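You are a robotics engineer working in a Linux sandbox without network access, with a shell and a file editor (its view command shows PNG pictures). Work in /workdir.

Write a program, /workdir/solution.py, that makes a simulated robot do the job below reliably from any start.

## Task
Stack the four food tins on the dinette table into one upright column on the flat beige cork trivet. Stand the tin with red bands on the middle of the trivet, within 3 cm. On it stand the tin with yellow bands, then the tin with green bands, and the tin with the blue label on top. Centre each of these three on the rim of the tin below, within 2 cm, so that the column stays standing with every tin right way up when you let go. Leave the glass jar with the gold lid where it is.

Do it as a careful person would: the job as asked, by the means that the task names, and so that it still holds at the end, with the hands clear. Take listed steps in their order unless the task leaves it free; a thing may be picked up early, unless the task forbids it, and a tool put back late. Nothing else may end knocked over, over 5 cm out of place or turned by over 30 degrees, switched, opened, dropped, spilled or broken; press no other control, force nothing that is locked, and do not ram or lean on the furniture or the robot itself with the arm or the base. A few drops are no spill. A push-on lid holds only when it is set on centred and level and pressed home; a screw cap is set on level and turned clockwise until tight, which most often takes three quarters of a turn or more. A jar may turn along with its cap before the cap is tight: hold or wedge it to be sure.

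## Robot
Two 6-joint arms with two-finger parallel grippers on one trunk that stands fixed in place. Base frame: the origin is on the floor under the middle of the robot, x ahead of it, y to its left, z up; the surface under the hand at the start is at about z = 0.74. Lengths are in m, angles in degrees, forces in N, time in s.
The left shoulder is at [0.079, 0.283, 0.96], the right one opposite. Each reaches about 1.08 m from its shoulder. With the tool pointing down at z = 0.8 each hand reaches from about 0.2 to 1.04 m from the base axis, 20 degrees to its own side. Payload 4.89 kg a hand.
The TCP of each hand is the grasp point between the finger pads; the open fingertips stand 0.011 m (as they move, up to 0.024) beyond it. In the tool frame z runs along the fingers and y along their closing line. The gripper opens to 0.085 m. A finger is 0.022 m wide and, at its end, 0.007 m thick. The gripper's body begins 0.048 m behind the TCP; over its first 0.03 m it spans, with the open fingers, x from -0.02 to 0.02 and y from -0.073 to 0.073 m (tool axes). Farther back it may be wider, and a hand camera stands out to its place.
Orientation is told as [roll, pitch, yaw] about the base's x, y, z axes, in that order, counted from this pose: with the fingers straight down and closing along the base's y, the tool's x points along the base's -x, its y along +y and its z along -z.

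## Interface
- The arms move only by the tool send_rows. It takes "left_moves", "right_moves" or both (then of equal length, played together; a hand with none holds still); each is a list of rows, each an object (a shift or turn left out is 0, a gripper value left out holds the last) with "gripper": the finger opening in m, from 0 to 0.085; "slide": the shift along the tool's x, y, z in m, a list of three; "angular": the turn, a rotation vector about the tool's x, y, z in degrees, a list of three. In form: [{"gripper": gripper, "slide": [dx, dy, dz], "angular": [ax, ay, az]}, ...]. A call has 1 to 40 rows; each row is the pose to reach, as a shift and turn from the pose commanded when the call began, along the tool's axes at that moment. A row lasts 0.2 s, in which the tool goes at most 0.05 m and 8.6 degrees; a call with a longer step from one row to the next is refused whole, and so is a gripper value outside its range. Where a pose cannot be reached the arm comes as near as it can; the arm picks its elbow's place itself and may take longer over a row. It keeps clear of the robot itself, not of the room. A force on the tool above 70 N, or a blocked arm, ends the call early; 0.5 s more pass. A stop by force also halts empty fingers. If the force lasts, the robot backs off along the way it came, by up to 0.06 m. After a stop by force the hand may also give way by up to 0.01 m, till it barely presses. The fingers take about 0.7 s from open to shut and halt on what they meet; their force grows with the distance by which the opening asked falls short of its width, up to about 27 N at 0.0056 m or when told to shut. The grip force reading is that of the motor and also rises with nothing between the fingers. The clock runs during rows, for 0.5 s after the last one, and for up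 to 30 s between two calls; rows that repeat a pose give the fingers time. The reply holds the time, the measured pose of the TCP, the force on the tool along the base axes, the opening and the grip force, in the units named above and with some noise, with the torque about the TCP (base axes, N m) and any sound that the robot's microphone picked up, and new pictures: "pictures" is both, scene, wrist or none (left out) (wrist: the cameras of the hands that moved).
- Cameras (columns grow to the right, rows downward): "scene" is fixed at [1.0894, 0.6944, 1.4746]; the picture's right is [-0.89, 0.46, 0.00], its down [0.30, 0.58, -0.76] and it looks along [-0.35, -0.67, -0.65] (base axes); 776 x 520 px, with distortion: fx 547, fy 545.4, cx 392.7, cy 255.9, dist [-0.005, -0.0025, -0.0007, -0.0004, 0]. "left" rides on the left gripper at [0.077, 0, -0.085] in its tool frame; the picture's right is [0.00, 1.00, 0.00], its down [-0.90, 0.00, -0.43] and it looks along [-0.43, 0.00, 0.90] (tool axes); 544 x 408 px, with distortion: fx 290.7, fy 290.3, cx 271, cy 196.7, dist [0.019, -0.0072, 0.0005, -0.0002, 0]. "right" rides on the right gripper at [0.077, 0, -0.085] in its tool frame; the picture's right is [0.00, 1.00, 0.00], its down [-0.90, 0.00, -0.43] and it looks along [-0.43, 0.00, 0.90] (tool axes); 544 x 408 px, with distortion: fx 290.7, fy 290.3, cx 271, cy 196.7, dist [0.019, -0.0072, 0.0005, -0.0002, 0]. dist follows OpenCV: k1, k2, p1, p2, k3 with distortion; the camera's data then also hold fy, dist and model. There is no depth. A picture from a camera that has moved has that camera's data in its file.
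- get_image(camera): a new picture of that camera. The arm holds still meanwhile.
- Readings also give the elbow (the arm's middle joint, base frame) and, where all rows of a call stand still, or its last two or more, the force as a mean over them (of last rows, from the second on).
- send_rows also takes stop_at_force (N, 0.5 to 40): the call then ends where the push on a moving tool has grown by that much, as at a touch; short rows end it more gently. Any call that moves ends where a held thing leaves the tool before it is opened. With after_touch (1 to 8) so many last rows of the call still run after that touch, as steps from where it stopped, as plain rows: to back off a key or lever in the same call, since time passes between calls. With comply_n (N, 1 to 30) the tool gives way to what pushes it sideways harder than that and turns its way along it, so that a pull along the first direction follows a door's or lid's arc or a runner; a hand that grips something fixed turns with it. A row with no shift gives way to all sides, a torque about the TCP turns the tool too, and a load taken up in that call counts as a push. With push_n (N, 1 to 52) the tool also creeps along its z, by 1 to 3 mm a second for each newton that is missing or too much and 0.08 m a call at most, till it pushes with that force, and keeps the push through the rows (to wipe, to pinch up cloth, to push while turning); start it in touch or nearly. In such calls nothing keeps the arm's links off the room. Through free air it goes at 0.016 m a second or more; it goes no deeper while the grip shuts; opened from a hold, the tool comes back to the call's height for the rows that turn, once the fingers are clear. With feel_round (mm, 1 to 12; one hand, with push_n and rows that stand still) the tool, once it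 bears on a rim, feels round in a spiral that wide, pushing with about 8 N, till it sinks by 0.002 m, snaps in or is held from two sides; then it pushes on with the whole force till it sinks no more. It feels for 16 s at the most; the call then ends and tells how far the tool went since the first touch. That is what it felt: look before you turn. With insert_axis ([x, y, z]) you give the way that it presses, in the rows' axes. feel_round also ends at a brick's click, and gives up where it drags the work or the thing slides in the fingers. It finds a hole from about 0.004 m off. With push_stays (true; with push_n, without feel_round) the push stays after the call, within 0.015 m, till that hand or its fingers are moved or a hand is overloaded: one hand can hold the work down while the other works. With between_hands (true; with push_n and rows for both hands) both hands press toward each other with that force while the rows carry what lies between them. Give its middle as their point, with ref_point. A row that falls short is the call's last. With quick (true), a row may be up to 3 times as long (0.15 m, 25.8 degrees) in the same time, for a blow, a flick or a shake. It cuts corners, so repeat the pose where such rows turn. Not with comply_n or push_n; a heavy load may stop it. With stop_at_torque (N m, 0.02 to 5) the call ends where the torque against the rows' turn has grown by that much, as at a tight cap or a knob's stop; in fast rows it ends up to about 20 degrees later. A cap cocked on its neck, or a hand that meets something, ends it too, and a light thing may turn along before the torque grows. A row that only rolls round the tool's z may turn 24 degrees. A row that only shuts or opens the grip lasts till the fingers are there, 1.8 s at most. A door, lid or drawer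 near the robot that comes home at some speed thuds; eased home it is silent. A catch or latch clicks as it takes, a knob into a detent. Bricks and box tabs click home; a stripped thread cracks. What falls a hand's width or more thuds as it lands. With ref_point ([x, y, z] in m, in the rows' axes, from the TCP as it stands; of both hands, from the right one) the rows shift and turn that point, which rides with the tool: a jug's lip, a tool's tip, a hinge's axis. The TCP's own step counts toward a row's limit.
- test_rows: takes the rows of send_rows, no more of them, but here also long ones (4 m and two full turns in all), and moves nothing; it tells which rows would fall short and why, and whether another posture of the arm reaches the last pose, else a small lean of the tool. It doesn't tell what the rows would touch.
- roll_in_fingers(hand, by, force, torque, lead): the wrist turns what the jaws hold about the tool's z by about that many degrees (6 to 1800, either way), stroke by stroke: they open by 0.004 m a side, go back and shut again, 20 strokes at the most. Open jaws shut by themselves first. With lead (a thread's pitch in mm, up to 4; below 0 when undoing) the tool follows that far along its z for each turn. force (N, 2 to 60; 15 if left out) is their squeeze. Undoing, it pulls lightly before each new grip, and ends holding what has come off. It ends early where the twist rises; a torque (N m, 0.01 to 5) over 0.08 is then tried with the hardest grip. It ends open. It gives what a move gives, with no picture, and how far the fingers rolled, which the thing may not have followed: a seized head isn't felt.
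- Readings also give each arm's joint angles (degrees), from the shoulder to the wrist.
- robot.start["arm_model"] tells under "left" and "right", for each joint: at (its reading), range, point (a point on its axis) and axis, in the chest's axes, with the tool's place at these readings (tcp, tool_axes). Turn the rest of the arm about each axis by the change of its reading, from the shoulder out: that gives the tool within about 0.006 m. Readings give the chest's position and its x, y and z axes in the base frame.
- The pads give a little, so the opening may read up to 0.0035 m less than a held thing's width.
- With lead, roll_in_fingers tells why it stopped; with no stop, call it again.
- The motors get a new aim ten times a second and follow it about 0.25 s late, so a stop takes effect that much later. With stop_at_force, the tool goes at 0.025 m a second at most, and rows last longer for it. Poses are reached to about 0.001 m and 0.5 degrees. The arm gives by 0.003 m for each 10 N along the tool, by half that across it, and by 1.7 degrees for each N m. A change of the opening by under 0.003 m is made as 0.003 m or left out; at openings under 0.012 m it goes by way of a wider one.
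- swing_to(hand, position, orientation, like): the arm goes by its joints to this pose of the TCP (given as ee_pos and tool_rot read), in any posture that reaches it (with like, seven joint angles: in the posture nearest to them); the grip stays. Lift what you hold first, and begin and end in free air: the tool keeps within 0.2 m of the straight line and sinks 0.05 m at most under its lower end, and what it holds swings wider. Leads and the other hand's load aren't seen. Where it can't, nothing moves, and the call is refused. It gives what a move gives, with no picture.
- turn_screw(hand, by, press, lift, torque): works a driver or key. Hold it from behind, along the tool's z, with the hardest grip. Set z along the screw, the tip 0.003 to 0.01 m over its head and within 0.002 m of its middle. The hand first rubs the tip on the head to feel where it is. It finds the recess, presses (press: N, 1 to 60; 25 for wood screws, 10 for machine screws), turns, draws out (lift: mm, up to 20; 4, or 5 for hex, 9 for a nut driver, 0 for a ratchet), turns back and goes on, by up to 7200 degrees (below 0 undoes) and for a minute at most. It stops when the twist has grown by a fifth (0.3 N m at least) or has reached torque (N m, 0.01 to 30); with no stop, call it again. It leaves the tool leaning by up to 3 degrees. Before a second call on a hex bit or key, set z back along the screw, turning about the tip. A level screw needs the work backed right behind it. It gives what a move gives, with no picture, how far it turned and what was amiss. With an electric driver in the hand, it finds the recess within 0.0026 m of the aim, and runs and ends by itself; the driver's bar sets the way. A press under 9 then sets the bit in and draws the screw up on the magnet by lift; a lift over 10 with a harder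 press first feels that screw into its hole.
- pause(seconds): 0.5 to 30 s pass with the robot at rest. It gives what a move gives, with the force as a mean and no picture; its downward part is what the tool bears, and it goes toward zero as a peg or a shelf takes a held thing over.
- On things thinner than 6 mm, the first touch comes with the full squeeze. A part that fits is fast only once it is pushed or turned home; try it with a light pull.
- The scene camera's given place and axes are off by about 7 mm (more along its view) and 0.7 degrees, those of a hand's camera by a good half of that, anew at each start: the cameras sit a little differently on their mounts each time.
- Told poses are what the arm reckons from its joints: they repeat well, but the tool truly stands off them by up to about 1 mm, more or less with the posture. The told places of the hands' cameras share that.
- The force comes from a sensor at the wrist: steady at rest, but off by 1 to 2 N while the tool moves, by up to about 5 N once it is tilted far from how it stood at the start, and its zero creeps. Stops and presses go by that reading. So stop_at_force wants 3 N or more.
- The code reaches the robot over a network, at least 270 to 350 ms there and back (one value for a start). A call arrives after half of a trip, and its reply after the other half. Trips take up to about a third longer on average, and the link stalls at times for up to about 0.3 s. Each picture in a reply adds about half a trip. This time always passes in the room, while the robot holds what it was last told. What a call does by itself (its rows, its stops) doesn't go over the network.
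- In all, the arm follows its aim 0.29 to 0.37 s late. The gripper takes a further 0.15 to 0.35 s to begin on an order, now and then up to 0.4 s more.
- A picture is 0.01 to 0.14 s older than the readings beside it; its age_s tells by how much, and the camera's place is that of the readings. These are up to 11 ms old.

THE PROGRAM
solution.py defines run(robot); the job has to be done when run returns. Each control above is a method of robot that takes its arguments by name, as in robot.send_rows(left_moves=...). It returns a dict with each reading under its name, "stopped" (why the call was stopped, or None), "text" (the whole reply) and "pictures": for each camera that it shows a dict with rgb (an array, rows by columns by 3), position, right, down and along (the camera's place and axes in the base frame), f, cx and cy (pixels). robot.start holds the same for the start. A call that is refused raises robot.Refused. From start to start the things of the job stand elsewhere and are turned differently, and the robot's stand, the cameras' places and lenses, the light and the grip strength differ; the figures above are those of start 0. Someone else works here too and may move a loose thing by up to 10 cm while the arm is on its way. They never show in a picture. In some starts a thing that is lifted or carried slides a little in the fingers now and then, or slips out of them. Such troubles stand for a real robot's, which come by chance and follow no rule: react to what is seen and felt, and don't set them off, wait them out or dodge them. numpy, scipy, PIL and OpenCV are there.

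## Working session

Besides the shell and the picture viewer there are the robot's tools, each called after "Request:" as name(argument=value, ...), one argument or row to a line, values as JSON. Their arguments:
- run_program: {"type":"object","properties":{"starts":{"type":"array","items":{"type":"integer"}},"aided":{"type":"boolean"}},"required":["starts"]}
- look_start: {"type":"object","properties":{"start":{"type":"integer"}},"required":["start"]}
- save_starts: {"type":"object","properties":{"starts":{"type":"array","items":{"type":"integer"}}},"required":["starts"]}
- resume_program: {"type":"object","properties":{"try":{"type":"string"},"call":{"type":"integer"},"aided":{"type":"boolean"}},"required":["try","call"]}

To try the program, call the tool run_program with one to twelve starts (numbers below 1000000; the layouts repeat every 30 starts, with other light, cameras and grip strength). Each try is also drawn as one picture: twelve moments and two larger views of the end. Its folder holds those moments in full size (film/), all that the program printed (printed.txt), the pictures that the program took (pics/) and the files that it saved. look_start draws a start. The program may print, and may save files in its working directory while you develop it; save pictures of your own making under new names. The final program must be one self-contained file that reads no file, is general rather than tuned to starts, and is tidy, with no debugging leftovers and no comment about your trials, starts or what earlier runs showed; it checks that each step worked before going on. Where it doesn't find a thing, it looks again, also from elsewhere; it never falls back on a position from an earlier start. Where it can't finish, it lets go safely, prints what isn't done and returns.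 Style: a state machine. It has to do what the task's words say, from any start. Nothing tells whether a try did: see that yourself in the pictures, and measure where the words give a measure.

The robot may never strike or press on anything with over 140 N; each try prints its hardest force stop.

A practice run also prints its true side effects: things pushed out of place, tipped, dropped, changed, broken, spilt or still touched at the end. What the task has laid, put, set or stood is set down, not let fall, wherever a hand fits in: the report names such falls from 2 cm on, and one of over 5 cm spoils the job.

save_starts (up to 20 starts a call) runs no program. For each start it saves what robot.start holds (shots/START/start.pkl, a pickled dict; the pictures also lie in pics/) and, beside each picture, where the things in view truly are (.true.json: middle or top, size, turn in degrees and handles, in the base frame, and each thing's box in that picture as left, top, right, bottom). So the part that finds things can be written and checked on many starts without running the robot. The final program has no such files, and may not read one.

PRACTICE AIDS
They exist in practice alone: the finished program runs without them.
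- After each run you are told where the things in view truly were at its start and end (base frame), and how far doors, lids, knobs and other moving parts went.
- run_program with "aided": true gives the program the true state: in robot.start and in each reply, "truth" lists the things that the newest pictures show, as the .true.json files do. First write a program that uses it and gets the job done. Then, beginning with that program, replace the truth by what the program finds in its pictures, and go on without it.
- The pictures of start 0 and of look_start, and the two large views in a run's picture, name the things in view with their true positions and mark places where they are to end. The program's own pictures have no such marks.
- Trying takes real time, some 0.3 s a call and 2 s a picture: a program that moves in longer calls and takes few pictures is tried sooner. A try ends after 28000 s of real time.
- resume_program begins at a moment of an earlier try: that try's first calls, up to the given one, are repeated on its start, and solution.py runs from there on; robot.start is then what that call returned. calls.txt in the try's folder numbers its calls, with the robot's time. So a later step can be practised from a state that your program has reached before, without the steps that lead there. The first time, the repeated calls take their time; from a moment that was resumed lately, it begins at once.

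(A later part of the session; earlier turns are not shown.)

```bash
cd /workdir; cat dev/vis2.py
```

```text
# ---------------------------------------------------------------- finding things
# A thing is known by its marks: (inner points, outer points, kind, weight). A kind from
# STEPS is a change of colour from the outer to the inner point, one from HUES is the inner
# point's own colour. Colours are logarithms of (red / green, green / blue).

STEPS = {"red": (0.36, 0.05), "yellow": (0.11, 0.34), "green": (-0.12, 0.115), "blue": (-0.2, -0.26),
         "gold": (-0.08, 0.14), "orange": (0.24, 0.18)}
HUES = {"blue label": (-0.18, -0.16, 0.48), "pale label": (0.12, 0.24, 0.4), "cork": (0.17, 0.37, 0.25),
        "marmalade": (0.57, 0.88, 0.4), "lid": (0.27, 0.7, 0.3)}
LABEL_R = 0.0357
TOP_BAND, LOW_BAND = (0.094, 0.1026), (0.0055, 0.0118)


class Can:
    """Points on cylinders with these middles and axes, by their angle from the side that faces the eye."""

    def __init__(self, centre, axis, eye, height):
        self.foot, self.axis = (centre - height / 2 * axis)[:, None], axis[:, None]
        self.rise = ((eye - centre) * axis).sum(-1)[:, None]
        aside = eye - centre - self.rise * axis
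        self.front = unit(aside)[:, None]
        self.flank = np.cross(self.axis, self.front)
        self.limb = np.arccos(np.minimum(TIN_R / (np.linalg.norm(aside, axis=-1) + 1e-9), 1))[:, None]

    def at(self, radius, angle, height):
        x, y, z = (np.asarray(v)[..., None] for v in (radius * np.cos(angle), radius * np.sin(angle), height))
        return self.foot + x * self.front + y * self.flank + z * self.axis

    def far_rim(self, side, share):
        return np.pi + side * (np.pi - self.limb) * (0.5 + 0.45 * share)


def tin_marks(name, centre, axis, eye, reach, share):
    can = Can(centre, axis, eye, TIN_H)
    front, thin = 0.85 * can.limb * share, min(reach, 0.003)

    def ring(height, step, kind, weight, radius=LABEL_R):
        return can.at(radius, front, height + step), can.at(radius, front, height - step), kind, weight

    def flank(side, kind, weight):
        angle, height = side * can.limb, 0.053 + 0.037 * share
        return can.at(LABEL_R - reach, angle, height), can.at(LABEL_R + reach, angle, height), kind, weight

    if name == "blue":
        yield from (ring(TOP_BAND[0], -reach, name, 1.0), ring(TOP_BAND[0], reach, "bright", 0.4),
                    ring(TOP_BAND[1], -reach, "edge", 0.2), ring(LOW_BAND[1], reach, name, 0.7),
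                    ring(LOW_BAND[1], thin, "bright", 0.2), flank(-1, name, 0.6), flank(1, name, 0.6))
    else:
        yield from (ring(TOP_BAND[0], reach, name, 1.0), ring(TOP_BAND[0], -reach, "bright", 0.3),
                    ring(TOP_BAND[1], -reach, name, 0.8), ring(LOW_BAND[1], -thin, name, 0.6),
                    ring(LOW_BAND[1], thin, "bright", 0.3), ring(LOW_BAND[0], thin, name, 0.25))
    if name == "green":
        yield can.at(LABEL_R, front, 0.048), can.at(LABEL_R, front, 0.087), name, 0.5
    for height in (0.02, 0.056, 0.086):
        yield ring(height, 0.003, "blue label" if name == "blue" else "pale label", 0.5)
    yield from (flank(-1, "edge", 0.5), flank(1, "edge", 0.5),
                ring(TIN_H, -reach, "edge", 0.3, TIN_R), ring(0, reach, "edge", 0.2, TIN_R))
    end, open_to_view = TIN_H * (can.rise > 0), np.abs(can.rise) > TIN_H / 2
    for angle in (can.far_rim(-1, share), can.far_rim(1, share)):
        yield can.at(TIN_R - reach, angle, end), can.at(TIN_R + reach, angle, end), "edge", 0.6 * open_to_view


def jar_marks(name, centre, axis, eye, reach, share):
    can = Can(centre, axis, eye, JAR_H)
    front, lid, body = 0.8 * can.limb * share, 0.032, 0.034
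    shoulder, top = can.at(body, front, 0.076), can.at(0.018, np.pi + 2 * share + 0 * front, JAR_H)
    yield from ((shoulder, top, "marmalade", 1.2), (shoulder, top, "orange", 0.8), (top, shoulder, "lid", 0.8))
    yield can.at(body, front, 0.067 + reach), can.at(body, front, 0.067 - reach), "edge", 0.5
    yield can.at(lid, front, 0.087 + reach), can.at(lid, front, 0.087 - reach), "gold", 0.3
    for side in (-1, 1):
        inner, outer = (can.at(lid + step, can.far_rim(side, share), JAR_H) for step in (-reach, reach))
        yield from ((inner, outer, "gold", 0.4), (inner, outer, "edge", 0.3))
        inner, outer = (can.at(body + step, side * can.limb, 0.042 + 0.03 * share) for step in (-reach, reach))
        yield inner, outer, "edge", 0.5


def trivet_marks(name, centre, axis, eye, reach, share):
    plane, middle = np.stack([axis, np.cross(UP, axis)], 1), (centre + TRIVET_H / 2 * UP)[:, None]
    for a, b in zip(TRIVET_CORNERS, np.roll(TRIVET_CORNERS, -1, 0)):
        edge = middle + ((a + b) / 2 + np.outer(0.4 * share, b - a)) @ plane
        out = (unit(b - a)[::-1] * [1, -1] @ plane)[:, None]
        inner, outer, within = edge - reach * out, edge + reach * out, edge - 0.012 * out
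        yield from ((inner, outer, "bright", 0.6), (inner, outer, "edge", 0.4), (within, outer, "cork", 0.3),
                    (within, edge + 0.012 * out, "bright", 0.3), (within, (edge + 3 * middle) / 4, "even", 0.3))


def marks(view, name, centre, axis, reach, count):
    model = {"trivet": trivet_marks, "jar": jar_marks}.get(name, tin_marks)
    return model(name, centre, axis, view.position, reach, np.linspace(-1, 1, count) * (count > 1))


def evidence(view, inner, outer, kind):
    """How well each pair of points shows its mark (-1 to 1), and how well the picture can tell (0 to 1)."""
    (near, colour, seen), (far, other, also_seen) = view.probe(inner), view.probe(outer)
    step = colour if kind in HUES else colour - other
    warm, sunny = step[..., 0] - step[..., 1], step[..., 1] - step[..., 2]
    if kind in HUES:
        u, v, width = HUES[kind]
        strength = 2 - 2 * np.hypot(warm - u, sunny - v) / width
    elif kind in STEPS:
        u, v = STEPS[kind]
        strength = np.maximum((warm * u + sunny * v - 0.7 * np.abs(warm * v - sunny * u)) / (u * u + v * v), -0.25)
    elif kind == "bright":
        strength = step.mean(-1) / 0.4
    else:
        strength = np.linalg.norm(step, axis=-1) / 0.5
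        strength = strength if kind == "edge" else 1.5 - 4 * strength
    return np.tanh(strength), seen * also_seen * np.minimum(np.linalg.norm(near - far, axis=-1) / 2, 1)


def likeness(view, name, centre, axis, reach, count=9):
    """For each candidate: how well it fits the picture (up to 1), and the share of it that can be told."""
    sums = np.zeros((3, 3, len(centre)))
    for inner, outer, kind, weight in marks(view, name, centre, axis, reach, count):
        shown, told = evidence(view, inner, outer, kind)
        group = 0 if kind == "edge" else 1 if kind in HUES or kind == "even" else 2
        sums[group] += [(weight * part).mean(-1) for part in (told * shown, told, np.ones_like(told))]
    outline, hues, steps = sums[:, 0] / (0.85 * sums[:, 1] + 0.15 * sums[:, 2])
    score = (0.4 * outline + 0.6 * steps) * (0.6 + 0.4 * np.minimum(hues / 0.5, 1).clip(-1.5))
    return score, sums[:, 1].sum(0) / sums[:, 2].sum(0)


@dataclass
class Sighting:
    thing: Thing
    score: float
    lead: float   # of the score over that of any other tin in the same place
    told: float
    view: View

    @property
    def pixel(self):
        return self.view.distance(self.thing.centre) / self.view.focal[0]

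    @property
    def margin(self):
        """By how much the score passes the least that counts as having seen the thing."""
        return max(self.score - {"trivet": 0.6, "jar": 0.33}.get(self.thing.name, 0.37), -0.2)

    @property
    def weight(self):
        return self.told * min(np.sqrt(0.001 / self.pixel), 1.5)


def fit(view, thing, shifts, turns=()):
    """Fit a thing to a picture, letting it shift by about these vectors and turn by about these."""
    shifts, turns = np.reshape(shifts, (-1, 3)), np.reshape(turns, (-1, 3))
    pixel, free = view.distance(thing.centre) / view.focal[0], len(shifts) + len(turns)

    def place(trials):
        turn = Rotation.from_rotvec(trials[:, len(shifts):] @ turns)
        return thing.centre + trials[:, :len(shifts)] @ shifts, turn.apply(thing.axis)

    def score(trials, reach):
        return likeness(view, thing.name, *place(trials), reach)[0] - 0.003 * (trials ** 2).sum(1)

    stages = np.geomspace(0.004, np.clip(1.3 * pixel, 0.001, 0.004), 2 + free)
    centre, axis = place(climb(score, np.zeros(free), np.ones(free), stages, 60 * free)[None])
    reach = np.clip(2 * pixel, 0.0017, 0.004)
    (own,), (told,) = likeness(view, thing.name, centre, axis, reach)
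    rivals = [likeness(view, rival, centre, axis, reach)[0][0] for rival in ORDER if rival != thing.name in ORDER]
    doubt = view.doubt(centre[0]) / np.sqrt(max(told, 0.05))
    return Sighting(Thing(thing.name, centre[0], axis[0], doubt), own, own - max(rivals, default=0), told, view)


def sweep(view, name, spots, axes, count):
    """The best few candidates, well apart, among all these spots with all these axes."""
    spots = spots[view.probe(spots[:, None] + 0.05 * SPHERE[::5])[2].any(1)] if len(spots) else spots
    if not len(spots):
        return []
    centre, axis = np.repeat(spots, len(axes), 0), np.tile(axes, (len(spots), 1))
    shown, told = evidence(view, *next(marks(view, name, centre, axis, 0.004, 1))[:3])
    keep = np.argsort(-(told * shown + 0.2 * (1 - told))[:, 0])[:3000 + len(centre) // 40]
    for columns, quota in ((2, 1500), (5, 300)):
        keep = keep[np.argsort(-likeness(view, name, centre[keep], axis[keep], 0.004, columns)[0])[:quota]]
    found = []
    while len(keep) and len(found) < count:
        found.append(Thing(name, centre[keep[0]], axis[keep[0]]))
        keep = keep[apart(centre[keep], centre[keep[0]]) > 0.025]
    return found


def grid(middle, half, step):
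    """Level points round a middle."""
    x, y = np.meshgrid(*[np.arange(-half, half + step / 2, step)] * 2)
    return middle + np.stack([x.ravel(), y.ravel(), np.zeros(x.size)], 1)


def sight(view, thing):
    """What a picture shows of a thing at or near its supposed place; None if that is out of sight."""
    if likeness(view, thing.name, thing.centre[None], thing.axis[None], 0.004)[1][0] < 0.3:
        return None
    span = np.clip(0.6 * np.hypot(thing.doubt, view.doubt(thing.centre)), 0.003, 0.008)
    shifts, turns = span * np.eye(3)[:2], [] if thing.on_end else [0.08 * UP]
    here = fit(view, thing, shifts, turns)
    if here.margin < 0.25:
        axes = Rotation.from_rotvec(np.outer([0] if thing.on_end else [-0.3, 0, 0.3], UP)).apply(thing.axis)
        for other in sweep(view, thing.name, grid(thing.centre, 0.036, 0.004), axes, 1):
            there = fit(view, other, 0.003 * np.eye(3)[:2], turns)
            here = there if there.score > here.score + 0.06 and there.told > 0.3 else here
    return here


def sight_held(view, tin, tcp, axes):
    """What a hand's camera shows of the tin between its fingers, which may have slid or swung."""
    shifts, turns = [0.007 * axes[:, 0], 0.001 * axes[:, 1], 0.007 * axes[:, 2]], [0.1 * axes[:, 1]]
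    found = fit(view, tin, shifts, turns)
    if found.score < 0.65:
        swing, along, across = np.reshape(np.meshgrid(
            np.radians(np.arange(-60, 61, 6)), np.arange(-0.06, 0.04, 0.004), np.arange(-0.02, 0.021, 0.005)), (3, -1, 1))
        axis = Rotation.from_rotvec(swing * axes[:, 1]).apply(tin.axis)
        centre = tcp + along * axis + across * np.cross(axis, axes[:, 1])
        best = np.prod(likeness(view, tin.name, centre, axis, 0.004, 3), 0).argmax()
        other = fit(view, Thing(tin.name, centre[best], axis[best]), shifts, turns)
        found = other if other.score > found.score + 0.05 else found
    return found


def band_vote(view, tin, sign):
    """Whether the band at one end of a tin is the top one (1) or the bottom one (-1); near 0 if unclear."""
    can, step = Can(tin.centre[None], sign * tin.axis[None], view.position, TIN_H), 0.00025
    angles = 0.65 * can.limb[0, 0] * np.linspace(-1, 1, 15)
    pixels, colours, seen = view.probe(can.at(LABEL_R, angles[:, None], 0.088 + step * np.arange(112)))
    pixels, colours = pixels[seen[:, :80].all(1)], colours[seen[:, :80].all(1)]
    if len(colours) < 5:
        return 0.0
    tint = -np.diff(colours[:, :64]) @ STEPS[tin.name] * (-1 if tin.name == "blue" else 1)
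    peak = 20 + tint[:, 20:].argmax(1)[:, None]
    half = (tint[:, 20:].max(1) + tint[:, :36].min(1))[:, None] / 2
    border = (np.arange(64) * (np.arange(64) < peak) * (tint < half)).max(1)
    wide, narrow = np.diff(TOP_BAND)[0], np.diff(LOW_BAND)[0]
    label, band, between, metal = (colours[np.arange(len(colours)), border + round(offset / step)]
                                   for offset in (-0.0015, narrow / 2, (wide + narrow) / 2 - 0.0003, wide + 0.002))
    if tin.name == "blue":
        votes = np.tanh((band - label).mean(-1) / 0.2)
    else:
        shadowless = np.eye(3) - (0.15 if tin.name == "yellow" else 0.28)
        to_band, to_metal = (np.linalg.norm((between - other) @ shadowless, axis=-1) for other in (band, metal))
        votes = np.clip(1 - 2.5 * to_band / (to_band + to_metal + 1e-9), -1, 1)
    grain = step / np.median(np.linalg.norm(np.diff(pixels, axis=1), axis=-1))
    return np.median(votes) * np.clip(2.2 - grain / 0.0005, 0, 1)


class Table:
    """What is known of the things on the table."""

    def __init__(self):
        self.things = {}
        self.fresh = {}        # how well the newest pictures placed each thing
        self.tumbled = {}      # for tins that have fallen, how much speaks for their axis pointing to the top
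        self.visited = []      # places where things have stood, which therefore are table

    def others(self, name):
        return [thing for thing in self.things.values() if thing.name != name]

    def missing(self):
        return [name for name in NAMES if name not in self.things]

    def beneath(self, name):
        """The names of this part of the column and of the parts under it, from the trivet up."""
        names = ("trivet", *ORDER)
        return names[:names.index(name) + 1]

    def beyond(self, points):
        """How far points lie outside the part of the table that is known."""
        walls = ConvexHull(np.array(self.visited)[:, :2], qhull_options="QJ").equations
        return (points[..., :2] @ walls[:, :2].T + walls[:, 2]).max(-1)

    def resting_places(self, name, step):
        """Points on which a thing could rest: on the table, and for a tin also on other things."""
        places = grid(np.array([0.75, 0, TABLE_Z]), 0.6, step)
        places = places[(places[:, 0] > 0.27) & (places[:, 0] < 1.25)]
        for other in self.others(name) if name in ORDER else []:
            if other.name == "trivet":
                corners = (TRIVET_CORNERS @ [other.axis, np.cross(UP, other.axis)] + other.centre)[:, :2]
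                walls = ConvexHull(corners).equations
                places[(places[:, :2] @ walls[:, :2].T + walls[:, 2]).max(1) < 0, 2] = other.top
            elif other.on_end:
                places = np.vstack([places, grid(np.r_[other.centre[:2], other.top], 0.032, step)])
        return places

    def candidates(self, view, name, fallen):
        """The likeliest places of a thing in one picture, standing or else fallen."""
        ring = level(np.radians(np.arange(0.0, 360, 12)))
        if name == "trivet":
            postures = [] if fallen else [(ring, TRIVET_H / 2, 0.008)]
        elif name == "jar":
            postures = [] if fallen else [(UP[None], JAR_H / 2, 0.004)]
        else:
            postures = [(ring, half_height(ring[0]), 0.007), (-UP[None], TIN_H / 2, 0.004)] if fallen else [
                (UP[None], TIN_H / 2, 0.004)]
        return [thing for axes, half, step in postures
                for thing in sweep(view, name, self.resting_places(name, step) + half * UP, axes, 2)]

    @staticmethod
    def weigh(thing, views):
        """How much all pictures together speak for a thing being here, and what each shows."""
        sightings = [seen for seen in (sight(view, thing) for view in views) if seen]
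        lead = sum(seen.weight * seen.lead for seen in sightings)
        return sum(seen.weight * seen.margin for seen in sightings) + 3 * min(lead, 0), sightings

    def search(self, name, views, fallen):
        found = [fit(view, thing, 0.004 * np.eye(3)[:2], [] if thing.on_end else [0.1 * UP])
                 for view in views for thing in self.candidates(view, name, fallen)]
        found.sort(key=lambda seen: -seen.weight * (seen.margin + min(seen.lead, 0) + 0.05))
        return [self.weigh(seen.thing, views) for seen in found[:4] if seen.margin > 0]

    def locate(self, name, views):
        """Check a thing against new pictures: keep it, follow it to a new place, or lose it."""
        for view in views:
            view.veil([other.hull() for other in self.others(name) if other.name != "trivet"])
        known, self.fresh[name] = self.things.get(name), np.inf
        support, sightings = self.weigh(known, views) if known else (0, [])
        if known and not sightings:
            return
        if support < 0.1:
            options = self.search(name, views, False)
            if name in self.tumbled or max([support] + [option[0] for option in options]) < 0.15:
                options += self.search(name, views, True)
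            best = max(options, key=lambda option: option[0], default=(0, []))
            if best[0] > max(support, 0) + 0.06:
                known, (support, sightings) = None, best
            elif not known or support < -0.1:
                self.things.pop(name, None)
                return
        clear = [seen for seen in sightings if seen.margin > 0]
        if clear:
            new = min(clear, key=lambda seen: seen.thing.doubt).thing
            self.fresh[name] = new.doubt
            if not known or new.doubt < 1.3 * known.doubt or apart(new.centre, known.centre) > 2 * new.doubt:
                self.things[name] = new
            if name in ORDER and not known and (name in self.tumbled or not new.upright):
                self.tumbled[name] = 0.2 * new.upright
            nearest = min(clear, key=lambda seen: seen.pixel)
            self.examine(nearest.view, nearest.thing)

    def examine(self, view, seen, weight=1):
        """Tell by its bands which end of a fallen tin is the top; returns whether it was as supposed."""
        if seen.name not in self.tumbled:
            return True
        belief = self.tumbled[seen.name] + weight * (band_vote(view, seen, 1) - band_vote(view, seen, -1))
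        self.tumbled[seen.name] = min(abs(belief), 2)
        if belief < 0:
            self.things[seen.name].axis = -self.things[seen.name].axis
        return belief >= 0
```

```bash
cd /workdir; cat dev/motion.py dev/dbg.py
```

```text
# ---------------------------------------------------------------- arms
# A pose is [x, y, z, heading, lean]: the fingers close along a level line, and point
# straight down at lean 0 and ever more along the heading as the lean grows.

BLOCKED = 100.0
TOOL_DOWN = np.diag([-1.0, 1.0, -1.0])
HAND_BALLS = np.array(
    [[0, side * y, z, r] for side in (-1, 1) for y, z, r in
     [(0.045, 0.001, 0.013), (0.050, -0.022, 0.016), (0.054, -0.045, 0.021), (0.050, -0.070, 0.025)]]
    + [[0, 0, -0.085, 0.037], [0, 0, -0.13, 0.043], [0, 0, -0.185, 0.045], [0, 0, -0.25, 0.055],
       [0.085, 0, -0.095, 0.026], [-0.048, 0, -0.095, 0.034]])
# The angles between the fingers and a tin's axis at which it can be held.
SLANTS = np.radians([0, 10, 20, 30, 38, 44, 50, 56, 90, -90, -124, -135])
BACK_OFF = 0.08
LIFT = 0.035


def axes_of(poses):
    """The tool's axes, as columns."""
    ahead, lean = level(poses[..., 3]), poses[..., 4, None]
    x, z = -np.cos(lean) * ahead - np.sin(lean) * UP, np.sin(lean) * ahead - np.cos(lean) * UP
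    return np.stack([x, level(poses[..., 3] + np.pi / 2), z], -1)


def shifted(poses, back=0.0, up=0.0):
    out = np.array(poses, float)
    out[..., :3] += up * UP - back * axes_of(out)[..., 2]
    return out


def ramp(value, easy, limit):
    """A cost: 0 on the easy side, rising to 1 at the limit, and over BLOCKED beyond it."""
    part = np.maximum((value - easy) / (limit - easy), 0)
    return np.where(part > 1, BLOCKED * part, part ** 2)


def gap(side, over):
    """Distance from a cylinder, given how far out of its wall and of its ends a point is."""
    return np.hypot(np.maximum(side, 0), np.maximum(over, 0)) + np.minimum(np.maximum(side, over), 0)


@dataclass
class Load:
    """A held tin's middle and axis, in the tool's axes."""
    centre: np.ndarray
    axis: np.ndarray

    @classmethod
    def seated(cls, slant):
        """A tin as deep between the fingers as it goes with its rim clear of the palm."""
        cos, sin = np.cos(slant), np.sin(slant)
        depth = TIN_H / 2 if abs(cos) < 0.1 else min(0.032, (0.04 - TIN_R * abs(sin)) / abs(cos))
        axis = -np.array([sin, 0, cos])
        return cls(np.sign(cos) * (depth - TIN_H / 2) * axis, axis)

    def at(self, poses):
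        axes = axes_of(poses)
        return poses[..., :3] + axes @ self.centre, axes @ self.axis


GRIPS = [Load.seated(slant) for slant in SLANTS]


class Arm:
    def __init__(self, robot, side):
        self.robot, self.side = robot, side
        model = robot.start["arm_model"][side]
        joints, across = np.array(model["point"]), np.array(model["axis"][1])
        self.base = joints[0] + robot.start["chest position"]
        self.upper = np.linalg.norm(np.cross(joints[3] - joints[1], across))
        self.fore = np.linalg.norm(np.cross(joints[4] - joints[3], across))
        self.offset = (joints[5] - joints[0]) @ across
        self.wrist = abs((joints[6] - joints[5]) @ model["axis"][5])
        self.tool = (model["tcp"] - joints[5]) @ model["tool_axes"][2]
        self.camera = camera_mount(robot.start["pictures"][side])
        self.note(robot.start)

    def note(self, reply):
        turn = Rotation.from_euler("xyz", reply[self.side + "_tool_rot"], degrees=True)
        self.position, self.axes = np.array(reply[self.side + "_ee_pos"]), turn.as_matrix() @ TOOL_DOWN
        self.width = reply[self.side + "_grip_width"]
        lean = np.arctan2(-self.axes[2, 0], -self.axes[2, 2])
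        self.pose = self.unwound(np.r_[self.position, heading_of(self.axes[:, 1]) - np.pi / 2, lean])

    def is_at(self, pose, distance, angle):
        return np.linalg.norm(pose[:3] - self.position) < distance and np.abs(pose[3:] - self.pose[3:]).max() < angle

    def solids(self, camera):
        """The arm as this camera may see it; its own camera sees only the fingers."""
        centres, radii, _ = self.body(self.pose)
        return list(centres[:, None] + radii[:, None, None] * SPHERE)[:8 if camera == self.side else None]

    # -- kinematics

    def wrist_at(self, poses):
        """The wrist's hub, the heading of the arm's plane, the link to the hub and the last joint's angle."""
        axes = axes_of(poses)
        hub = poses[..., :3] - self.tool * axes[..., 2]
        plane = heading_of(hub - self.base) - np.arcsin(self.offset / np.maximum(apart(hub, self.base), 0.15))
        link = np.cross(axes[..., 2], level(plane + np.pi / 2))
        return hub, plane, link, np.arctan2(-(axes[..., 1] * link).sum(-1), -(axes[..., 0] * link).sum(-1))

    def unwound(self, poses):
        """The same poses, with headings that run on without a jump within the last joint's range."""
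        _, plane, _, roll = self.wrist_at(poses)
        poses[..., 3] = plane + roll + wrapped(poses[..., 3] - plane - roll)
        return poses

    def body(self, poses):
        """Balls (centres, radii) that hold the arm at these poses, and the cost of its posture."""
        hub, plane, link, roll = self.wrist_at(poses)
        out, across = level(plane), level(plane + np.pi / 2)
        knuckle = hub - self.wrist * unit(link)
        tip = knuckle - self.offset * across
        ahead, rise = ((tip - self.base) * out).sum(-1), tip[..., 2] - self.base[2]
        span = np.hypot(ahead, rise)
        slope = np.arctan2(rise, ahead) + np.arccos(np.clip(
            (span ** 2 + self.upper ** 2 - self.fore ** 2) / (2 * span * self.upper), -1, 1))
        elbow = self.base + self.upper * (np.cos(slope)[..., None] * out + np.sin(slope)[..., None] * UP)
        links = [(elbow + self.offset * across, 0.07), (elbow, 0.07), (tip, 0.06), (knuckle, 0.055),
                 ((tip + knuckle) / 2, 0.045), ((hub + knuckle) / 2, 0.045)]
        links += [(elbow + k * (tip - elbow), 0.048) for k in (0.2, 0.4, 0.6, 0.8)]
        hand = poses[..., None, :3] + HAND_BALLS[:, :3] @ np.swapaxes(axes_of(poses), -1, -2)
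        centres = np.concatenate([hand, np.stack([centre for centre, _ in links], -2)], -2)
        cost = (ramp(self.upper + self.fore - span, 0.04, 0.0006) + ramp(ahead, 0.28, 0.18)
                + ramp(np.abs(roll), 2.3, 2.95) + ramp(np.linalg.norm(link, axis=-1), 0.6, 0.35)
                + ramp(hub[..., 0], 0.3, 0.2) + ramp(np.abs(poses[..., 4]), 0.9, 1.25))
        return centres, np.r_[HAND_BALLS[:, 3], [radius for _, radius in links]], cost

    def strain(self, poses, cylinders, load=None):
        """The cost of each pose, from its posture and from how near it comes to things."""
        centres, radii, cost = self.body(poses)
        height = centres[..., 2]
        room = (height - radii).min(-1) - TABLE_Z + 0.008
        for x, y, low, high, radius in cylinders:
            side = np.hypot(centres[..., 0] - x, centres[..., 1] - y) - radius
            room = np.minimum(room, (gap(side, np.maximum(height - high, low - height)) - radii).min(-1))
        cost = cost + 3 * ramp(room, 0.045, 0.005)
        if load is not None:
            middle, axis = load.at(poses)
            half, wide = half_height(axis), TIN_R + 0.03 * np.hypot(axis[..., 0], axis[..., 1])
            room = 1.2 * (middle[..., 2] - half - TABLE_Z)
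            for x, y, low, high, radius in cylinders:
                over = np.maximum(middle[..., 2] - high, low - middle[..., 2]) - half
                room = np.minimum(room, gap(apart(middle, np.array([x, y])) - radius - wide, 1.2 * over))
            cost = cost + 3 * ramp(room, 0.04, 0.005)
        return cost

    # -- planning

    def holds(self, tin, cylinders, loads=GRIPS):
        """For each way to hold the tin, the cost of the easiest pose that does so, and that pose."""
        slants = np.array([np.arctan2(-load.axis[0], -load.axis[2]) for load in loads])
        at_hand = apart(tin.centre, self.position) < 0.13 and self.position[2] < tin.top + 0.15
        liked = self.pose[3] if at_hand else heading_of(tin.centre - self.base)
        tilt = np.arccos(np.clip(tin.axis[2], -1, 1))
        if tin.on_end:
            headings, tilts = liked + np.radians(np.arange(-180, 180, 10)), np.pi * round(tilt / np.pi)
        else:
            headings, tilts = heading_of(tin.axis) + np.array([0, np.pi]), np.array([tilt, -tilt])
        poses = np.zeros((len(loads), len(headings), 5))
        poses[..., 3], poses[..., 4] = headings, wrapped(slants[:, None] - tilts)
        poses[..., :3] = tin.centre - np.einsum("lhij,lj->lhi", axes_of(poses), [load.centre for load in loads])
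        poses = self.unwound(poses)
        near = np.stack([poses, shifted(poses, BACK_OFF / 2), shifted(poses, BACK_OFF), shifted(poses, up=LIFT)])
        cost = self.strain(near, cylinders).max(0) + 0.1 * (poses[..., 3] - liked) ** 2
        if at_hand:
            cost += 0.3 * np.minimum(4 * np.abs(poses[..., 3:] - self.pose[3:]).sum(-1), 1)
        return cost.min(1), poses[np.arange(len(loads)), cost.argmin(1)]

    def route(self, goal, cylinders, load=None, hazard=None):
        """A smooth, clear path from here to the goal, or None. hazard(middles, feet) is a load's cost per metre."""
        random = np.random.default_rng(0)
        blend = np.stack([np.interp(np.linspace(0, 4, 41), np.arange(5), row) for row in np.eye(5)], 1)
        for _ in range(3):
            blend[1:-1] = (blend[:-2] + blend[1:-1] + blend[2:]) / 3
        pool = np.repeat(np.linspace(self.pose, goal, 5)[None], 240, 0)
        pool[120:, 1:4, 2] = max(self.pose[2], goal[2]) + random.uniform(0, 0.3, (120, 1))
        pool[1:, 1:4, :2] += random.normal(0, 0.1, (239, 1, 2))
        for spread in (0.06, 0.04, 0.03, 0.02, 0.015, 0.01, 0.005, 0):
            paths = blend @ pool
            change = np.diff(paths, axis=1)
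            steps = np.linalg.norm(change[..., :3], axis=-1)
            effort = steps + 0.05 * np.abs(change[..., 3:]).sum(-1)
            strain = self.strain(paths, cylinders, load)
            total = (effort * (1 + 2 * (strain[:, 1:] + strain[:, :-1]))).sum(1) + 10 * (steps ** 2).sum(1)
            if load is not None:
                middle, axis = load.at(paths[:, 1:])
                total += (hazard(middle, middle[..., 2] - half_height(axis)) * effort).sum(1)
            order = np.argsort(total)[:12]
            pool = np.repeat(pool[order], 12, 0)
            noise = random.normal(0, spread, (len(pool), 3, 5)) * [1, 1, 0.7, 3, 2 * (load is None)]
            noise[::12] = 0
            pool[:, 1:4] += noise
        strain = strain[order[0]]
        return paths[order[0]] if strain.max() < max(BLOCKED, 1.1 * strain[0], 1.1 * strain[-1]) else None

    # -- moving

    def send(self, rows, **options):
        reply = self.robot.send_rows(**{self.side + "_moves": rows}, **options)
        self.note(reply)
        return reply

    def grip(self, width, **options):
        return self.send([{"gripper": width}], **options)

    def follow(self, path, stride, **options):
        """Go along the path by at most stride (one value, or one a leg) a row, easing in and out unless feeling."""
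        path = np.vstack([self.pose, path])
        change = np.diff(path, axis=0)
        need = np.maximum(np.linalg.norm(change[:, :3], axis=1) / stride,
                          np.linalg.norm(change[:, 3:], axis=1) / np.minimum(np.multiply(4, stride), 0.12))
        marks = np.r_[0, np.cumsum(need + 1e-9)]
        pace = np.ones(int(np.ceil(marks[-1])))
        if "stop_at_force" not in options:
            pace = np.r_[np.convolve(pace, np.ones(3)), 0]
        stops = np.cumsum(pace) / pace.sum() * marks[-1]
        poses = np.stack([np.interp(stops, marks, column) for column in path.T], 1)
        for part in np.array_split(poses, -(-len(poses) // 40)):
            slides = (part[:, :3] - self.position) @ self.axes
            turns = Rotation.from_matrix(self.axes.T @ axes_of(part)).as_rotvec(degrees=True)
            reply = self.send([{"slide": s.tolist(), "angular": t.tolist()} for s, t in zip(slides, turns)], **options)
            if reply["stopped"]:
                break
        return reply



import pickle as _pk, copy as _cp, time as _tm, builtins as _b
def print(*a):
    line = " ".join(map(str, a)); open("dbg.txt", "a").write(line + "\n")
    if line.startswith(("Done", "Not done", "lost", "Traceback")): _b.print(line[:200])
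_vi = View.__init__
def _init(self, picture, *a, **k):
    _vi(self, picture, *a, **k); self.meta = {q: picture[q] for q in ("f", "fy", "cx", "cy", "dist") if q in picture}
View.__init__ = _init
View.__getstate__ = lambda v: (dict(v.meta, rgb=cv2.imencode(".png", v.rgb.astype(np.uint8))[1]), v.position, v.axes, v.error, v.clutter)
def _set(v, s): s[0]["rgb"] = cv2.imdecode(s[0]["rgb"], 1); View.__init__(v, *s)
View.__setstate__ = _set
def _show(t): return f"{t.name[:2]}={','.join(map(str, (t.centre*1e3).round().astype(int)))}{'' if t.upright or t.name == 'trivet' else t.axis.round(2)}~{t.doubt*1e3:.0f}"
_n, _calls = [0], [0]
_obs = Job.observe
def _observe(self, views):
    _n[0] += 1
    plain = lambda th: {n: (t.centre, t.axis, t.doubt) for n, t in th.items()}
    _pk.dump(dict(views=[v.__getstate__() for v in views], things=plain(self.table.things), tumbled=dict(self.table.tumbled), visited=self.table.visited,
                  arms={s: (a.position, a.axes, a.pose) for s, a in self.arms.items()}), open(f"obs{_n[0]:03d}.pkl", "wb"))
    _obs(self, views)
    print(f"  obs{_n[0]}", *[_show(self.table.things[n]) + f"/{self.table.fresh[n]*1e3:.0f}" for n in NAMES if n in self.table.things], {k: round(float(v), 1) for k, v in self.table.tumbled.items()} or "")
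Job.observe = _observe
def _wrap(name):
    f = getattr(Job, name)
    def g(self):
        t = _tm.process_time(); r = f(self); m = self.move
        extra = f"{m.goal.name} {m.arm.side} c={m.cost:.2f} {np.degrees(m.pick[3:]).round()} -> {m.support or _show(m.goal)}" if m and name in ("choose",) else ""
        print(f"[{name} {_tm.process_time()-t:.1f}s] {extra}")
        return r
    setattr(Job, name, g)
for _s in "begin search choose approach lift carry recover withdraw finish".split(): _wrap(_s)
```

```bash
cd /workdir; cat dev/job.py
```

```text
# ---------------------------------------------------------------- the job

EMPTY_STRIDE, LOADED_STRIDE = 0.04, 0.035
MOST_MOVES = 60
# Where a hand waits (the first) and where else it looks from: x, y to its own side, z, lean.
LOOKOUTS = [(0.45, 0.45, 1.24, 0.55), (0.75, 0.38, 1.20, 0.1), (0.45, 0.12, 1.24, 0.2), (0.55, 0.45, 1.05, 0.6)]
TABLE_MIDDLE = np.array([0.75, 0.0, TABLE_Z])


def stands_on(tin, below):
    """Whether a tin stands right way up and well centred on the trivet or on another tin."""
    slack = (0.016 if below.name == "trivet" else 0.01) + sum(max(thing.doubt - 0.004, 0) for thing in (tin, below))
    return tin.upright and abs(tin.bottom - below.top) < 0.005 and apart(tin.centre, below.centre) < slack


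def standing_on(name, below):
    return Thing(name, np.r_[below.centre[:2], below.top + TIN_H / 2])


def clearance(thing, other):
    """The level gap between two things."""
    return min(np.hypot(a[0] - b[0], a[1] - b[1]) - a[4] - b[4] for a in thing.cylinders() for b in other.cylinders())


@dataclass
class Move:
    """One transfer of a tin: to the goal, or onto the named support wherever that then is."""
    cost: float
    arm: Arm
    pick: np.ndarray
    goal: Thing
    support: str = None


class Job:
    """A state machine: each state is a method that returns the next state, or None at the end."""

    def __init__(self, robot):
        self.robot, self.table = robot, Table()
        self.arms = {side: Arm(robot, side) for side in ("left", "right")}
        self.move = self.load = None
        self.moves = self.lookouts = self.approaches = self.alignments = 0
        self.trouble = ""

    def run(self):
        state = self.begin
        while state:
            try:
                state = state()
            except self.robot.Refused as refusal:
                state = None if state == self.give_up else self.failed(f"the robot refused a move ({refusal})")

    # -- states

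    def begin(self):
        views = self.views(self.robot.start["pictures"])
        for arm in self.arms.values():
            self.park(arm)
        self.observe(views + self.views(self.pictures()))
        return self.choose

    def survey(self):
        self.observe(self.views(self.pictures()))
        return self.choose

    def search(self):
        """Look for what is missing from another place."""
        lookouts = list(itertools.product(LOOKOUTS, self.arms.values()))
        if self.lookouts >= len(lookouts):
            return self.failed("could not find: " + ", ".join(self.table.missing()))
        lookout, arm = lookouts[self.lookouts]
        self.lookouts += 1
        self.make_room(arm)
        self.go(arm, self.outlook(arm, lookout))
        return self.survey

    def choose(self):
        """Decide from what stands where which tin to move next, and how."""
        if self.table.missing():
            return self.search
        self.lookouts = 0
        column = self.column()
        if len(column) > len(ORDER):
            return self.finish
        if self.moves >= MOST_MOVES:
            return self.failed("too many moves went wrong")
        self.move = self.plan(column)
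        if not self.move:
            return self.failed(f"found no way to bring the {ORDER[len(column) - 1]} tin onto the column")
        there = self.move.arm.is_at(shifted(self.move.pick, BACK_OFF), 0.02, 0.15)
        seen = self.table.fresh[self.move.goal.name] < CLOSE
        return self.grasp if there and (seen or self.approaches > 1) else self.approach

    def approach(self):
        """Bring the open hand before the tin, and look again from there."""
        arm = self.move.arm
        self.moves += 1
        self.approaches += 1
        self.make_room(arm)
        if not self.go(arm, shifted(self.move.pick, BACK_OFF)):
            return self.withdraw
        return self.survey

    def grasp(self):
        arm, pick, tin = self.move.arm, self.move.pick, self.table.things[self.move.goal.name]
        self.approaches = self.alignments = 0
        self.moves += 1
        reply = arm.follow([shifted(pick, BACK_OFF - 0.015), pick], 0.005, stop_at_force=6, pictures="wrist")
        seen = fit(self.hand_view(arm, reply), tin, 0.005 * np.eye(3)[:2], [] if tin.on_end else [0.05 * UP])
        slip = (seen.thing.centre - tin.centre) @ arm.axes
        print(f"grasp {tin.name} {arm.side} {np.degrees(pick[3:]).round()} {seen.score:.2f} {slip.round(4)} {bool(reply['stopped'])}")  # DEBUG
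        between = arm.is_at(pick, 0.004, 0.05) and seen.margin > 0 and np.abs(slip).max() < 0.009
        if not between or not self.table.examine(seen.view, seen.thing, 2):
            arm.follow(shifted(arm.pose, BACK_OFF), 0.02)
            return self.survey
        arm.grip(0.0)
        if not self.gripping():
            arm.grip(OPEN)
            arm.follow(shifted(arm.pose, BACK_OFF), 0.02)
            return self.survey
        centre, axis = (seen.thing.centre - arm.position) @ arm.axes, tin.axis @ arm.axes
        self.load = Load(centre * [1, 0, 1], unit(axis * [1, 0, 1]))
        del self.table.things[tin.name]
        return self.lift

    def lift(self):
        """Raise the tin a little; if it slides in the fingers, put it back to grip it anew."""
        arm, rest, gripped = self.move.arm, self.held(), self.load
        if not self.still_held(arm.follow(shifted(arm.pose, up=LIFT), 0.015, pictures="wrist")):
            return self.recover
        if (gripped.centre - self.load.centre) @ (UP @ arm.axes) > 0.012:
            self.move.goal, self.move.support = Thing(rest.name, rest.centre, self.snapped(rest.axis)), None
        return self.carry

    def carry(self):
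        """Bring the tin over its goal, and check there how it sits in the hand and where the goal is."""
        arm = self.move.arm
        self.alignments += 1
        pose = self.placing()
        if pose is None or self.alignments == 6:
            pose = self.change_goal()
        if pose is None or self.alignments > 10:
            return self.recover
        hover = shifted(pose, up=LIFT)
        path = arm.route(hover, self.obstacles(arm), self.load, self.hazard)
        if path is None:
            return self.recover if self.change_goal() is None else self.carry
        reply = arm.follow(path, LOADED_STRIDE, pictures="both")
        if not self.still_held(reply):
            return self.recover
        if self.move.support:
            views = self.views(self.pictures(reply))
            for name in self.table.beneath(self.move.support):
                self.table.locate(name, views)
        pose = self.placing()
        return self.lower if pose is not None and arm.is_at(shifted(pose, up=LIFT), 0.012, 0.08) else self.carry

    def lower(self):
        """Feel the tin down, and check that it has come to rest at its goal."""
        arm, pose, goal = self.move.arm, self.placing(), self.move.goal
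        path = [shifted(pose, up=height) for height in (0.018, 0.007, -0.011)]
        reply = arm.follow(path, np.array([0.005, 0.005, 0.0015]), stop_at_force=4, pictures="wrist")
        if not self.still_held(reply):
            return self.recover
        tin = self.held()
        print(f"lower {tin.name} dz {arm.position[2]-pose[2]:.4f} gap {tin.bottom-goal.bottom:.4f} off {apart(tin.centre, goal.centre):.4f} tilt {np.degrees(np.arccos(min(1,tin.axis @ goal.axis))):.1f} {bool(reply['stopped'])}")  # DEBUG
        if abs(tin.bottom - goal.bottom) < 0.007 and apart(tin.centre, goal.centre) < 0.008 and tin.axis @ goal.axis > 0.99:
            return self.release
        if not self.still_held(arm.follow(shifted(arm.pose, up=0.025), 0.015, pictures="wrist")):
            return self.recover
        return self.carry

    def release(self):
        arm, tin, goal = self.move.arm, self.held(), self.move.goal
        arm.grip(OPEN)
        self.load = None
        self.table.things[tin.name] = Thing(tin.name, np.r_[tin.centre[:2], goal.centre[2]], goal.axis, 0.003)
        reply = arm.follow(shifted(arm.pose, BACK_OFF), 0.02, pictures="both")
        self.observe(self.views(self.pictures(reply)))
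        return self.choose

    def recover(self):
        """The tin has left the fingers, or cannot be set down as planned: free the hand and look for it."""
        self.table.tumbled[self.move.goal.name] = 0
        for thing in self.table.things.values():
            thing.doubt = max(thing.doubt, 0.007)
        self.let_go(self.move.arm)
        return self.survey

    def withdraw(self):
        """The empty hand has not got through: take it up and out of the way."""
        self.rise(self.move.arm)
        self.park(self.move.arm)
        return self.survey

    def finish(self):
        """Take the hands clear, and look once more."""
        busy = [arm for arm in self.arms.values() if not self.parked(arm)]
        if busy and all([self.park(arm) for arm in busy]):
            return self.survey
        column = self.column()
        offsets = (f"{tin.name} {1000 * apart(tin.centre, below.centre):.0f} mm" for below, tin in zip(column, column[1:]))
        print("Done: the four tins stand in one column on the trivet. Off centre: " + ", ".join(offsets) + ".")
        return None

    def give_up(self):
        left = ORDER[max(len(self.column()) - 1, 0):]
        print(f"Not done: {self.trouble}. Not known to be on the column: {', '.join(left)}.")
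        for arm in self.arms.values():
            if arm.width < OPEN - 0.004:
                self.let_go(arm)
            self.park(arm)
        return None

    def failed(self, trouble):
        self.trouble = trouble
        return self.give_up

    # -- seeing

    def pictures(self, reply=None):
        """Pictures from all cameras: those in the reply, and new ones from the others."""
        pictures = dict(reply["pictures"] or {}) if reply else {}
        for camera in ("scene", *self.arms):
            if camera not in pictures:
                pictures[camera] = self.robot.get_image(camera=camera)["pictures"][camera]
        return pictures

    def view(self, camera, picture):
        clutter = [solid for arm in self.arms.values() for solid in arm.solids(camera)]
        if camera == "scene":
            axes = np.array([picture["right"], picture["down"], picture["along"]]).T
            return View(picture, picture["position"], axes, SCENE_CAMERA_ERROR, clutter)
        arm = self.arms[camera]
        return View(picture, arm.position + arm.axes @ arm.camera[0], arm.axes @ arm.camera[1], HAND_CAMERA_ERROR, clutter)

    def views(self, pictures):
        views = [self.view(camera, picture) for camera, picture in pictures.items()]
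        for view in views if self.load else []:
            view.clutter.append(self.held().hull())
        return views

    def hand_view(self, arm, reply):
        return self.view(arm.side, (reply["pictures"] or self.robot.get_image(camera=arm.side)["pictures"])[arm.side])

    def observe(self, views):
        for name in sorted(NAMES, key=lambda name: name not in self.table.things):
            self.table.locate(name, views)
        if not self.table.visited and not self.table.missing():
            self.table.visited = [thing.centre for thing in self.table.things.values()]

    def held(self):
        return Thing(self.move.goal.name, *self.load.at(self.move.arm.pose))

    def gripping(self):
        return 0.064 < self.move.arm.width < 0.08

    def still_held(self, reply):
        """Whether the tin is still in the fingers; notes how it now sits in them."""
        arm = self.move.arm
        if not self.gripping() or "left the tool" in (reply["stopped"] or ""):
            print("lost", arm.width, reply["stopped"])  # DEBUG
            return False
        seen = sight_held(self.hand_view(arm, reply), self.held(), arm.position, arm.axes)
        load = Load((seen.thing.centre - arm.position) @ arm.axes * [1, 0, 1], unit(seen.thing.axis @ arm.axes * [1, 0, 1]))
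        print(f"   held {seen.score:.2f} {((load.centre-self.load.centre)*1e3).round(1)} {np.degrees(np.cross(self.load.axis, load.axis)[1]):.1f} w {arm.width} t {reply['t']}")  # DEBUG
        changed = np.linalg.norm(load.centre - self.load.centre) > 0.005 or load.axis @ self.load.axis < 0.998
        if changed and seen.score > 0.5:
            self.load = load
        return True

    # -- planning

    def column(self):
        """The trivet and the tins that already stand on it as they should."""
        things = self.table.things
        column = [things["trivet"]] if "trivet" in things else []
        for name in ORDER:
            if not column or name not in things or not stands_on(things[name], column[-1]):
                break
            column.append(things[name])
        return column

    def obstacles(self, arm, name=None):
        cylinders = [cylinder for thing in self.table.others(name) for cylinder in thing.cylinders()]
        for other in self.arms.values():
            if other is not arm:
                x, y, z = shifted(self.outlook(other, LOOKOUTS[0]), 0.12)[:3]
                cylinders.append((x, y, z - 0.13, z + 0.2, 0.12))
        if len(self.table.missing()) > bool(self.load):
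            cylinders.append((*TABLE_MIDDLE[:2], 0, TABLE_Z + TIN_H + TRIVET_H, 0.8))
        return cylinders

    def hazard(self, middles, feet):
        """Carry a tin low, over the table, and neither over nor close along other things."""
        height = feet - TABLE_Z
        cost = 6 * height + 40 * np.maximum(self.table.beyond(middles), 0)
        for thing in self.table.things.values():
            if thing.name != "trivet":
                cost = cost + 20 * height * np.clip(1 - apart(middles, thing.centre) / 0.2, 0, 1)
        return cost

    def direct(self, tin, goal, picks=None):
        """The easiest way to take a tin to a goal with one grip."""
        best = None
        for arm in self.arms.values():
            cylinders = self.obstacles(arm, tin.name)
            cost, poses = picks[arm] if picks else arm.holds(tin, cylinders)
            if cost.min() < BLOCKED:
                cost = cost + arm.holds(goal, cylinders)[0] + 0.5 * np.minimum(np.abs(SLANTS - 0.35), 0.7)
                cost = cost + 0.2 * any(other is not arm and not self.parked(other) for other in self.arms.values())
                if cost.min() < (best.cost if best else BLOCKED):
                    best = Move(cost.min(), arm, poses[cost.argmin()], goal)
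        return best

    def free_places(self, tin, axes, count):
        """Clear places on the table for a tin, with these axes, each with its cost; spread out and easiest first."""
        spots = grid(TABLE_MIDDLE, 0.48, 0.02)
        spots = np.vstack([spots[self.table.beyond(spots) < 0], tin.centre])
        cost = 2 * apart(spots, tin.centre) + 20 * np.maximum(self.table.beyond(spots) + 0.03, 0)
        for other in self.table.others(tin.name):
            room = np.min([np.hypot(spots[:, 0] - x, spots[:, 1] - y) - r for x, y, _, _, r in other.cylinders()], 0)
            cost += 2 * ramp(room - TIN_R, 0.08, 0.012)
        places = []
        while len(places) < count * len(axes) and cost.min() < BLOCKED:
            spot = spots[cost.argmin()]
            places += [(cost.min(), Thing(tin.name, np.r_[spot[:2], TABLE_Z + half_height(axis)], axis)) for axis in axes]
            cost[apart(spots, spot) < 0.06] = np.inf
        return [(cost, place) for cost, place in places
                if all(clearance(place, other) > 0.01 for other in self.table.others(tin.name))]

    def by_way_of(self, tin, places, onward):
        """The easiest move to one of these places, counting the cost onward(place) of going on from there."""
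        picks = {arm: arm.holds(tin, self.obstacles(arm, tin.name)) for arm in self.arms.values()}
        moves = []
        for cost, place in places:
            move = self.direct(tin, place, picks)
            if move:
                move.cost += cost + onward(place)
                moves += [move] if move.cost < BLOCKED else []
        return min(moves, key=lambda move: move.cost, default=None)

    def set_aside(self, tin, goal=None):
        """A move that stands a tin on the table where the goal is in reach, or else lays it ready for that."""
        def cost_to(start, end):
            move = self.direct(start, end)
            return move.cost if move else BLOCKED

        stands = [(cost, place) for cost, place in self.free_places(tin, [UP], 14)
                  if not stands_on(place, Thing("", tin.centre - TIN_H * UP, tin.axis)) or not tin.upright]
        move = self.by_way_of(tin, stands, lambda place: cost_to(place, goal) if goal else 0)
        if not move and not tin.upright:
            lies = self.free_places(tin, level(np.arange(8) * np.pi / 4), 5)
            move = self.by_way_of(tin, lies, lambda place: cost_to(place, standing_on(tin.name, Thing("", place.centre - (place.centre[2] - TABLE_Z + TIN_H / 2) * UP))))
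        return move

    def plan(self, column):
        """The next move: clear away what is in the way, stand the next tin up, or put it on the column."""
        tin = self.table.things[ORDER[len(column) - 1]]
        goal = standing_on(tin.name, column[-1])
        loose = [self.table.things[name] for name in ORDER[len(column):]]
        in_the_way = [other for other in loose if other.top > goal.bottom and clearance(other, goal) < 0.005
                      or other.bottom > tin.top - 0.01 and clearance(other, tin) < 0]
        if in_the_way:
            return self.set_aside(max(in_the_way, key=lambda other: other.top))
        move = self.direct(tin, goal) if tin.upright else None
        if move:
            move.support = column[-1].name
            return move
        move = self.set_aside(tin, goal)
        for other in sorted(loose, key=lambda other: min(clearance(other, tin), clearance(other, goal))):
            if not move and min(clearance(other, tin), clearance(other, goal)) < 0.06:
                move = self.set_aside(other)
        return move

    def placing(self):
        """The pose in which the held tin is at its goal, or None."""
        move = self.move
        if move.support:
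            if move.support not in self.table.things or not self.column() or self.column()[-1].name != move.support:
                return None
            move.goal = standing_on(move.goal.name, self.table.things[move.support])
        (cost,), (pose,) = move.arm.holds(move.goal, self.obstacles(move.arm), [self.load])
        return pose if cost < BLOCKED else None

    def change_goal(self):
        """Make a free place on the table the held tin's goal; returns the pose for it, or None."""
        self.move.support = None
        for axes in ([UP], level(np.arange(8) * np.pi / 4)):
            for _, self.move.goal in self.free_places(self.held(), axes, 8):
                pose = self.placing()
                if pose is not None:
                    return pose
        return None

    @staticmethod
    def snapped(axis):
        return np.sign(axis[2]) * UP if abs(axis[2]) > 0.7 else unit(axis * [1, 1, 0])

    # -- moving

    def go(self, arm, pose):
        """Take the empty hand to a pose; tells whether it got there."""
        if not arm.is_at(pose, 0.002, 0.01):
            path = arm.route(pose, self.obstacles(arm))
            if path is not None:
                arm.follow(path, EMPTY_STRIDE)
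        return arm.is_at(pose, 0.01, 0.05)

    @staticmethod
    def outlook(arm, lookout):
        position = np.array(lookout[:3]) * [1, np.sign(arm.base[1]), 1]
        return arm.unwound(np.r_[position, heading_of(TABLE_MIDDLE - position), lookout[3]])

    def parked(self, arm):
        return arm.is_at(self.outlook(arm, LOOKOUTS[0]), 0.03, 0.2)

    def park(self, arm):
        return self.parked(arm) or self.go(arm, self.outlook(arm, LOOKOUTS[0]))

    def make_room(self, arm):
        for other in self.arms.values():
            if other is not arm:
                self.park(other)

    def rise(self, arm):
        """Take the hand straight up, as far as the arm reaches."""
        poses = np.array([shifted(arm.pose, up=height) for height in np.linspace(0, 0.08, 9)])
        arm.follow(poses[np.flatnonzero(np.r_[True, arm.body(poses[1:])[2] < BLOCKED])[-1]], 0.02)

    def let_go(self, arm):
        """Free the hand; what is still between the fingers is first lowered till it rests."""
        arm.note(self.robot.pause(seconds=0.7))
        if 0.02 < arm.width < OPEN - 0.004:
            floor = shifted(arm.pose, up=min(TABLE_Z + 0.04 - arm.position[2], 0))
            arm.follow(floor, 0.003, stop_at_force=4)
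            arm.grip(OPEN)
            arm.follow(shifted(arm.pose, BACK_OFF), 0.02)
        else:
            self.rise(arm)
            arm.grip(OPEN)
        self.load = None


def run(robot):
    Job(robot).run()
```

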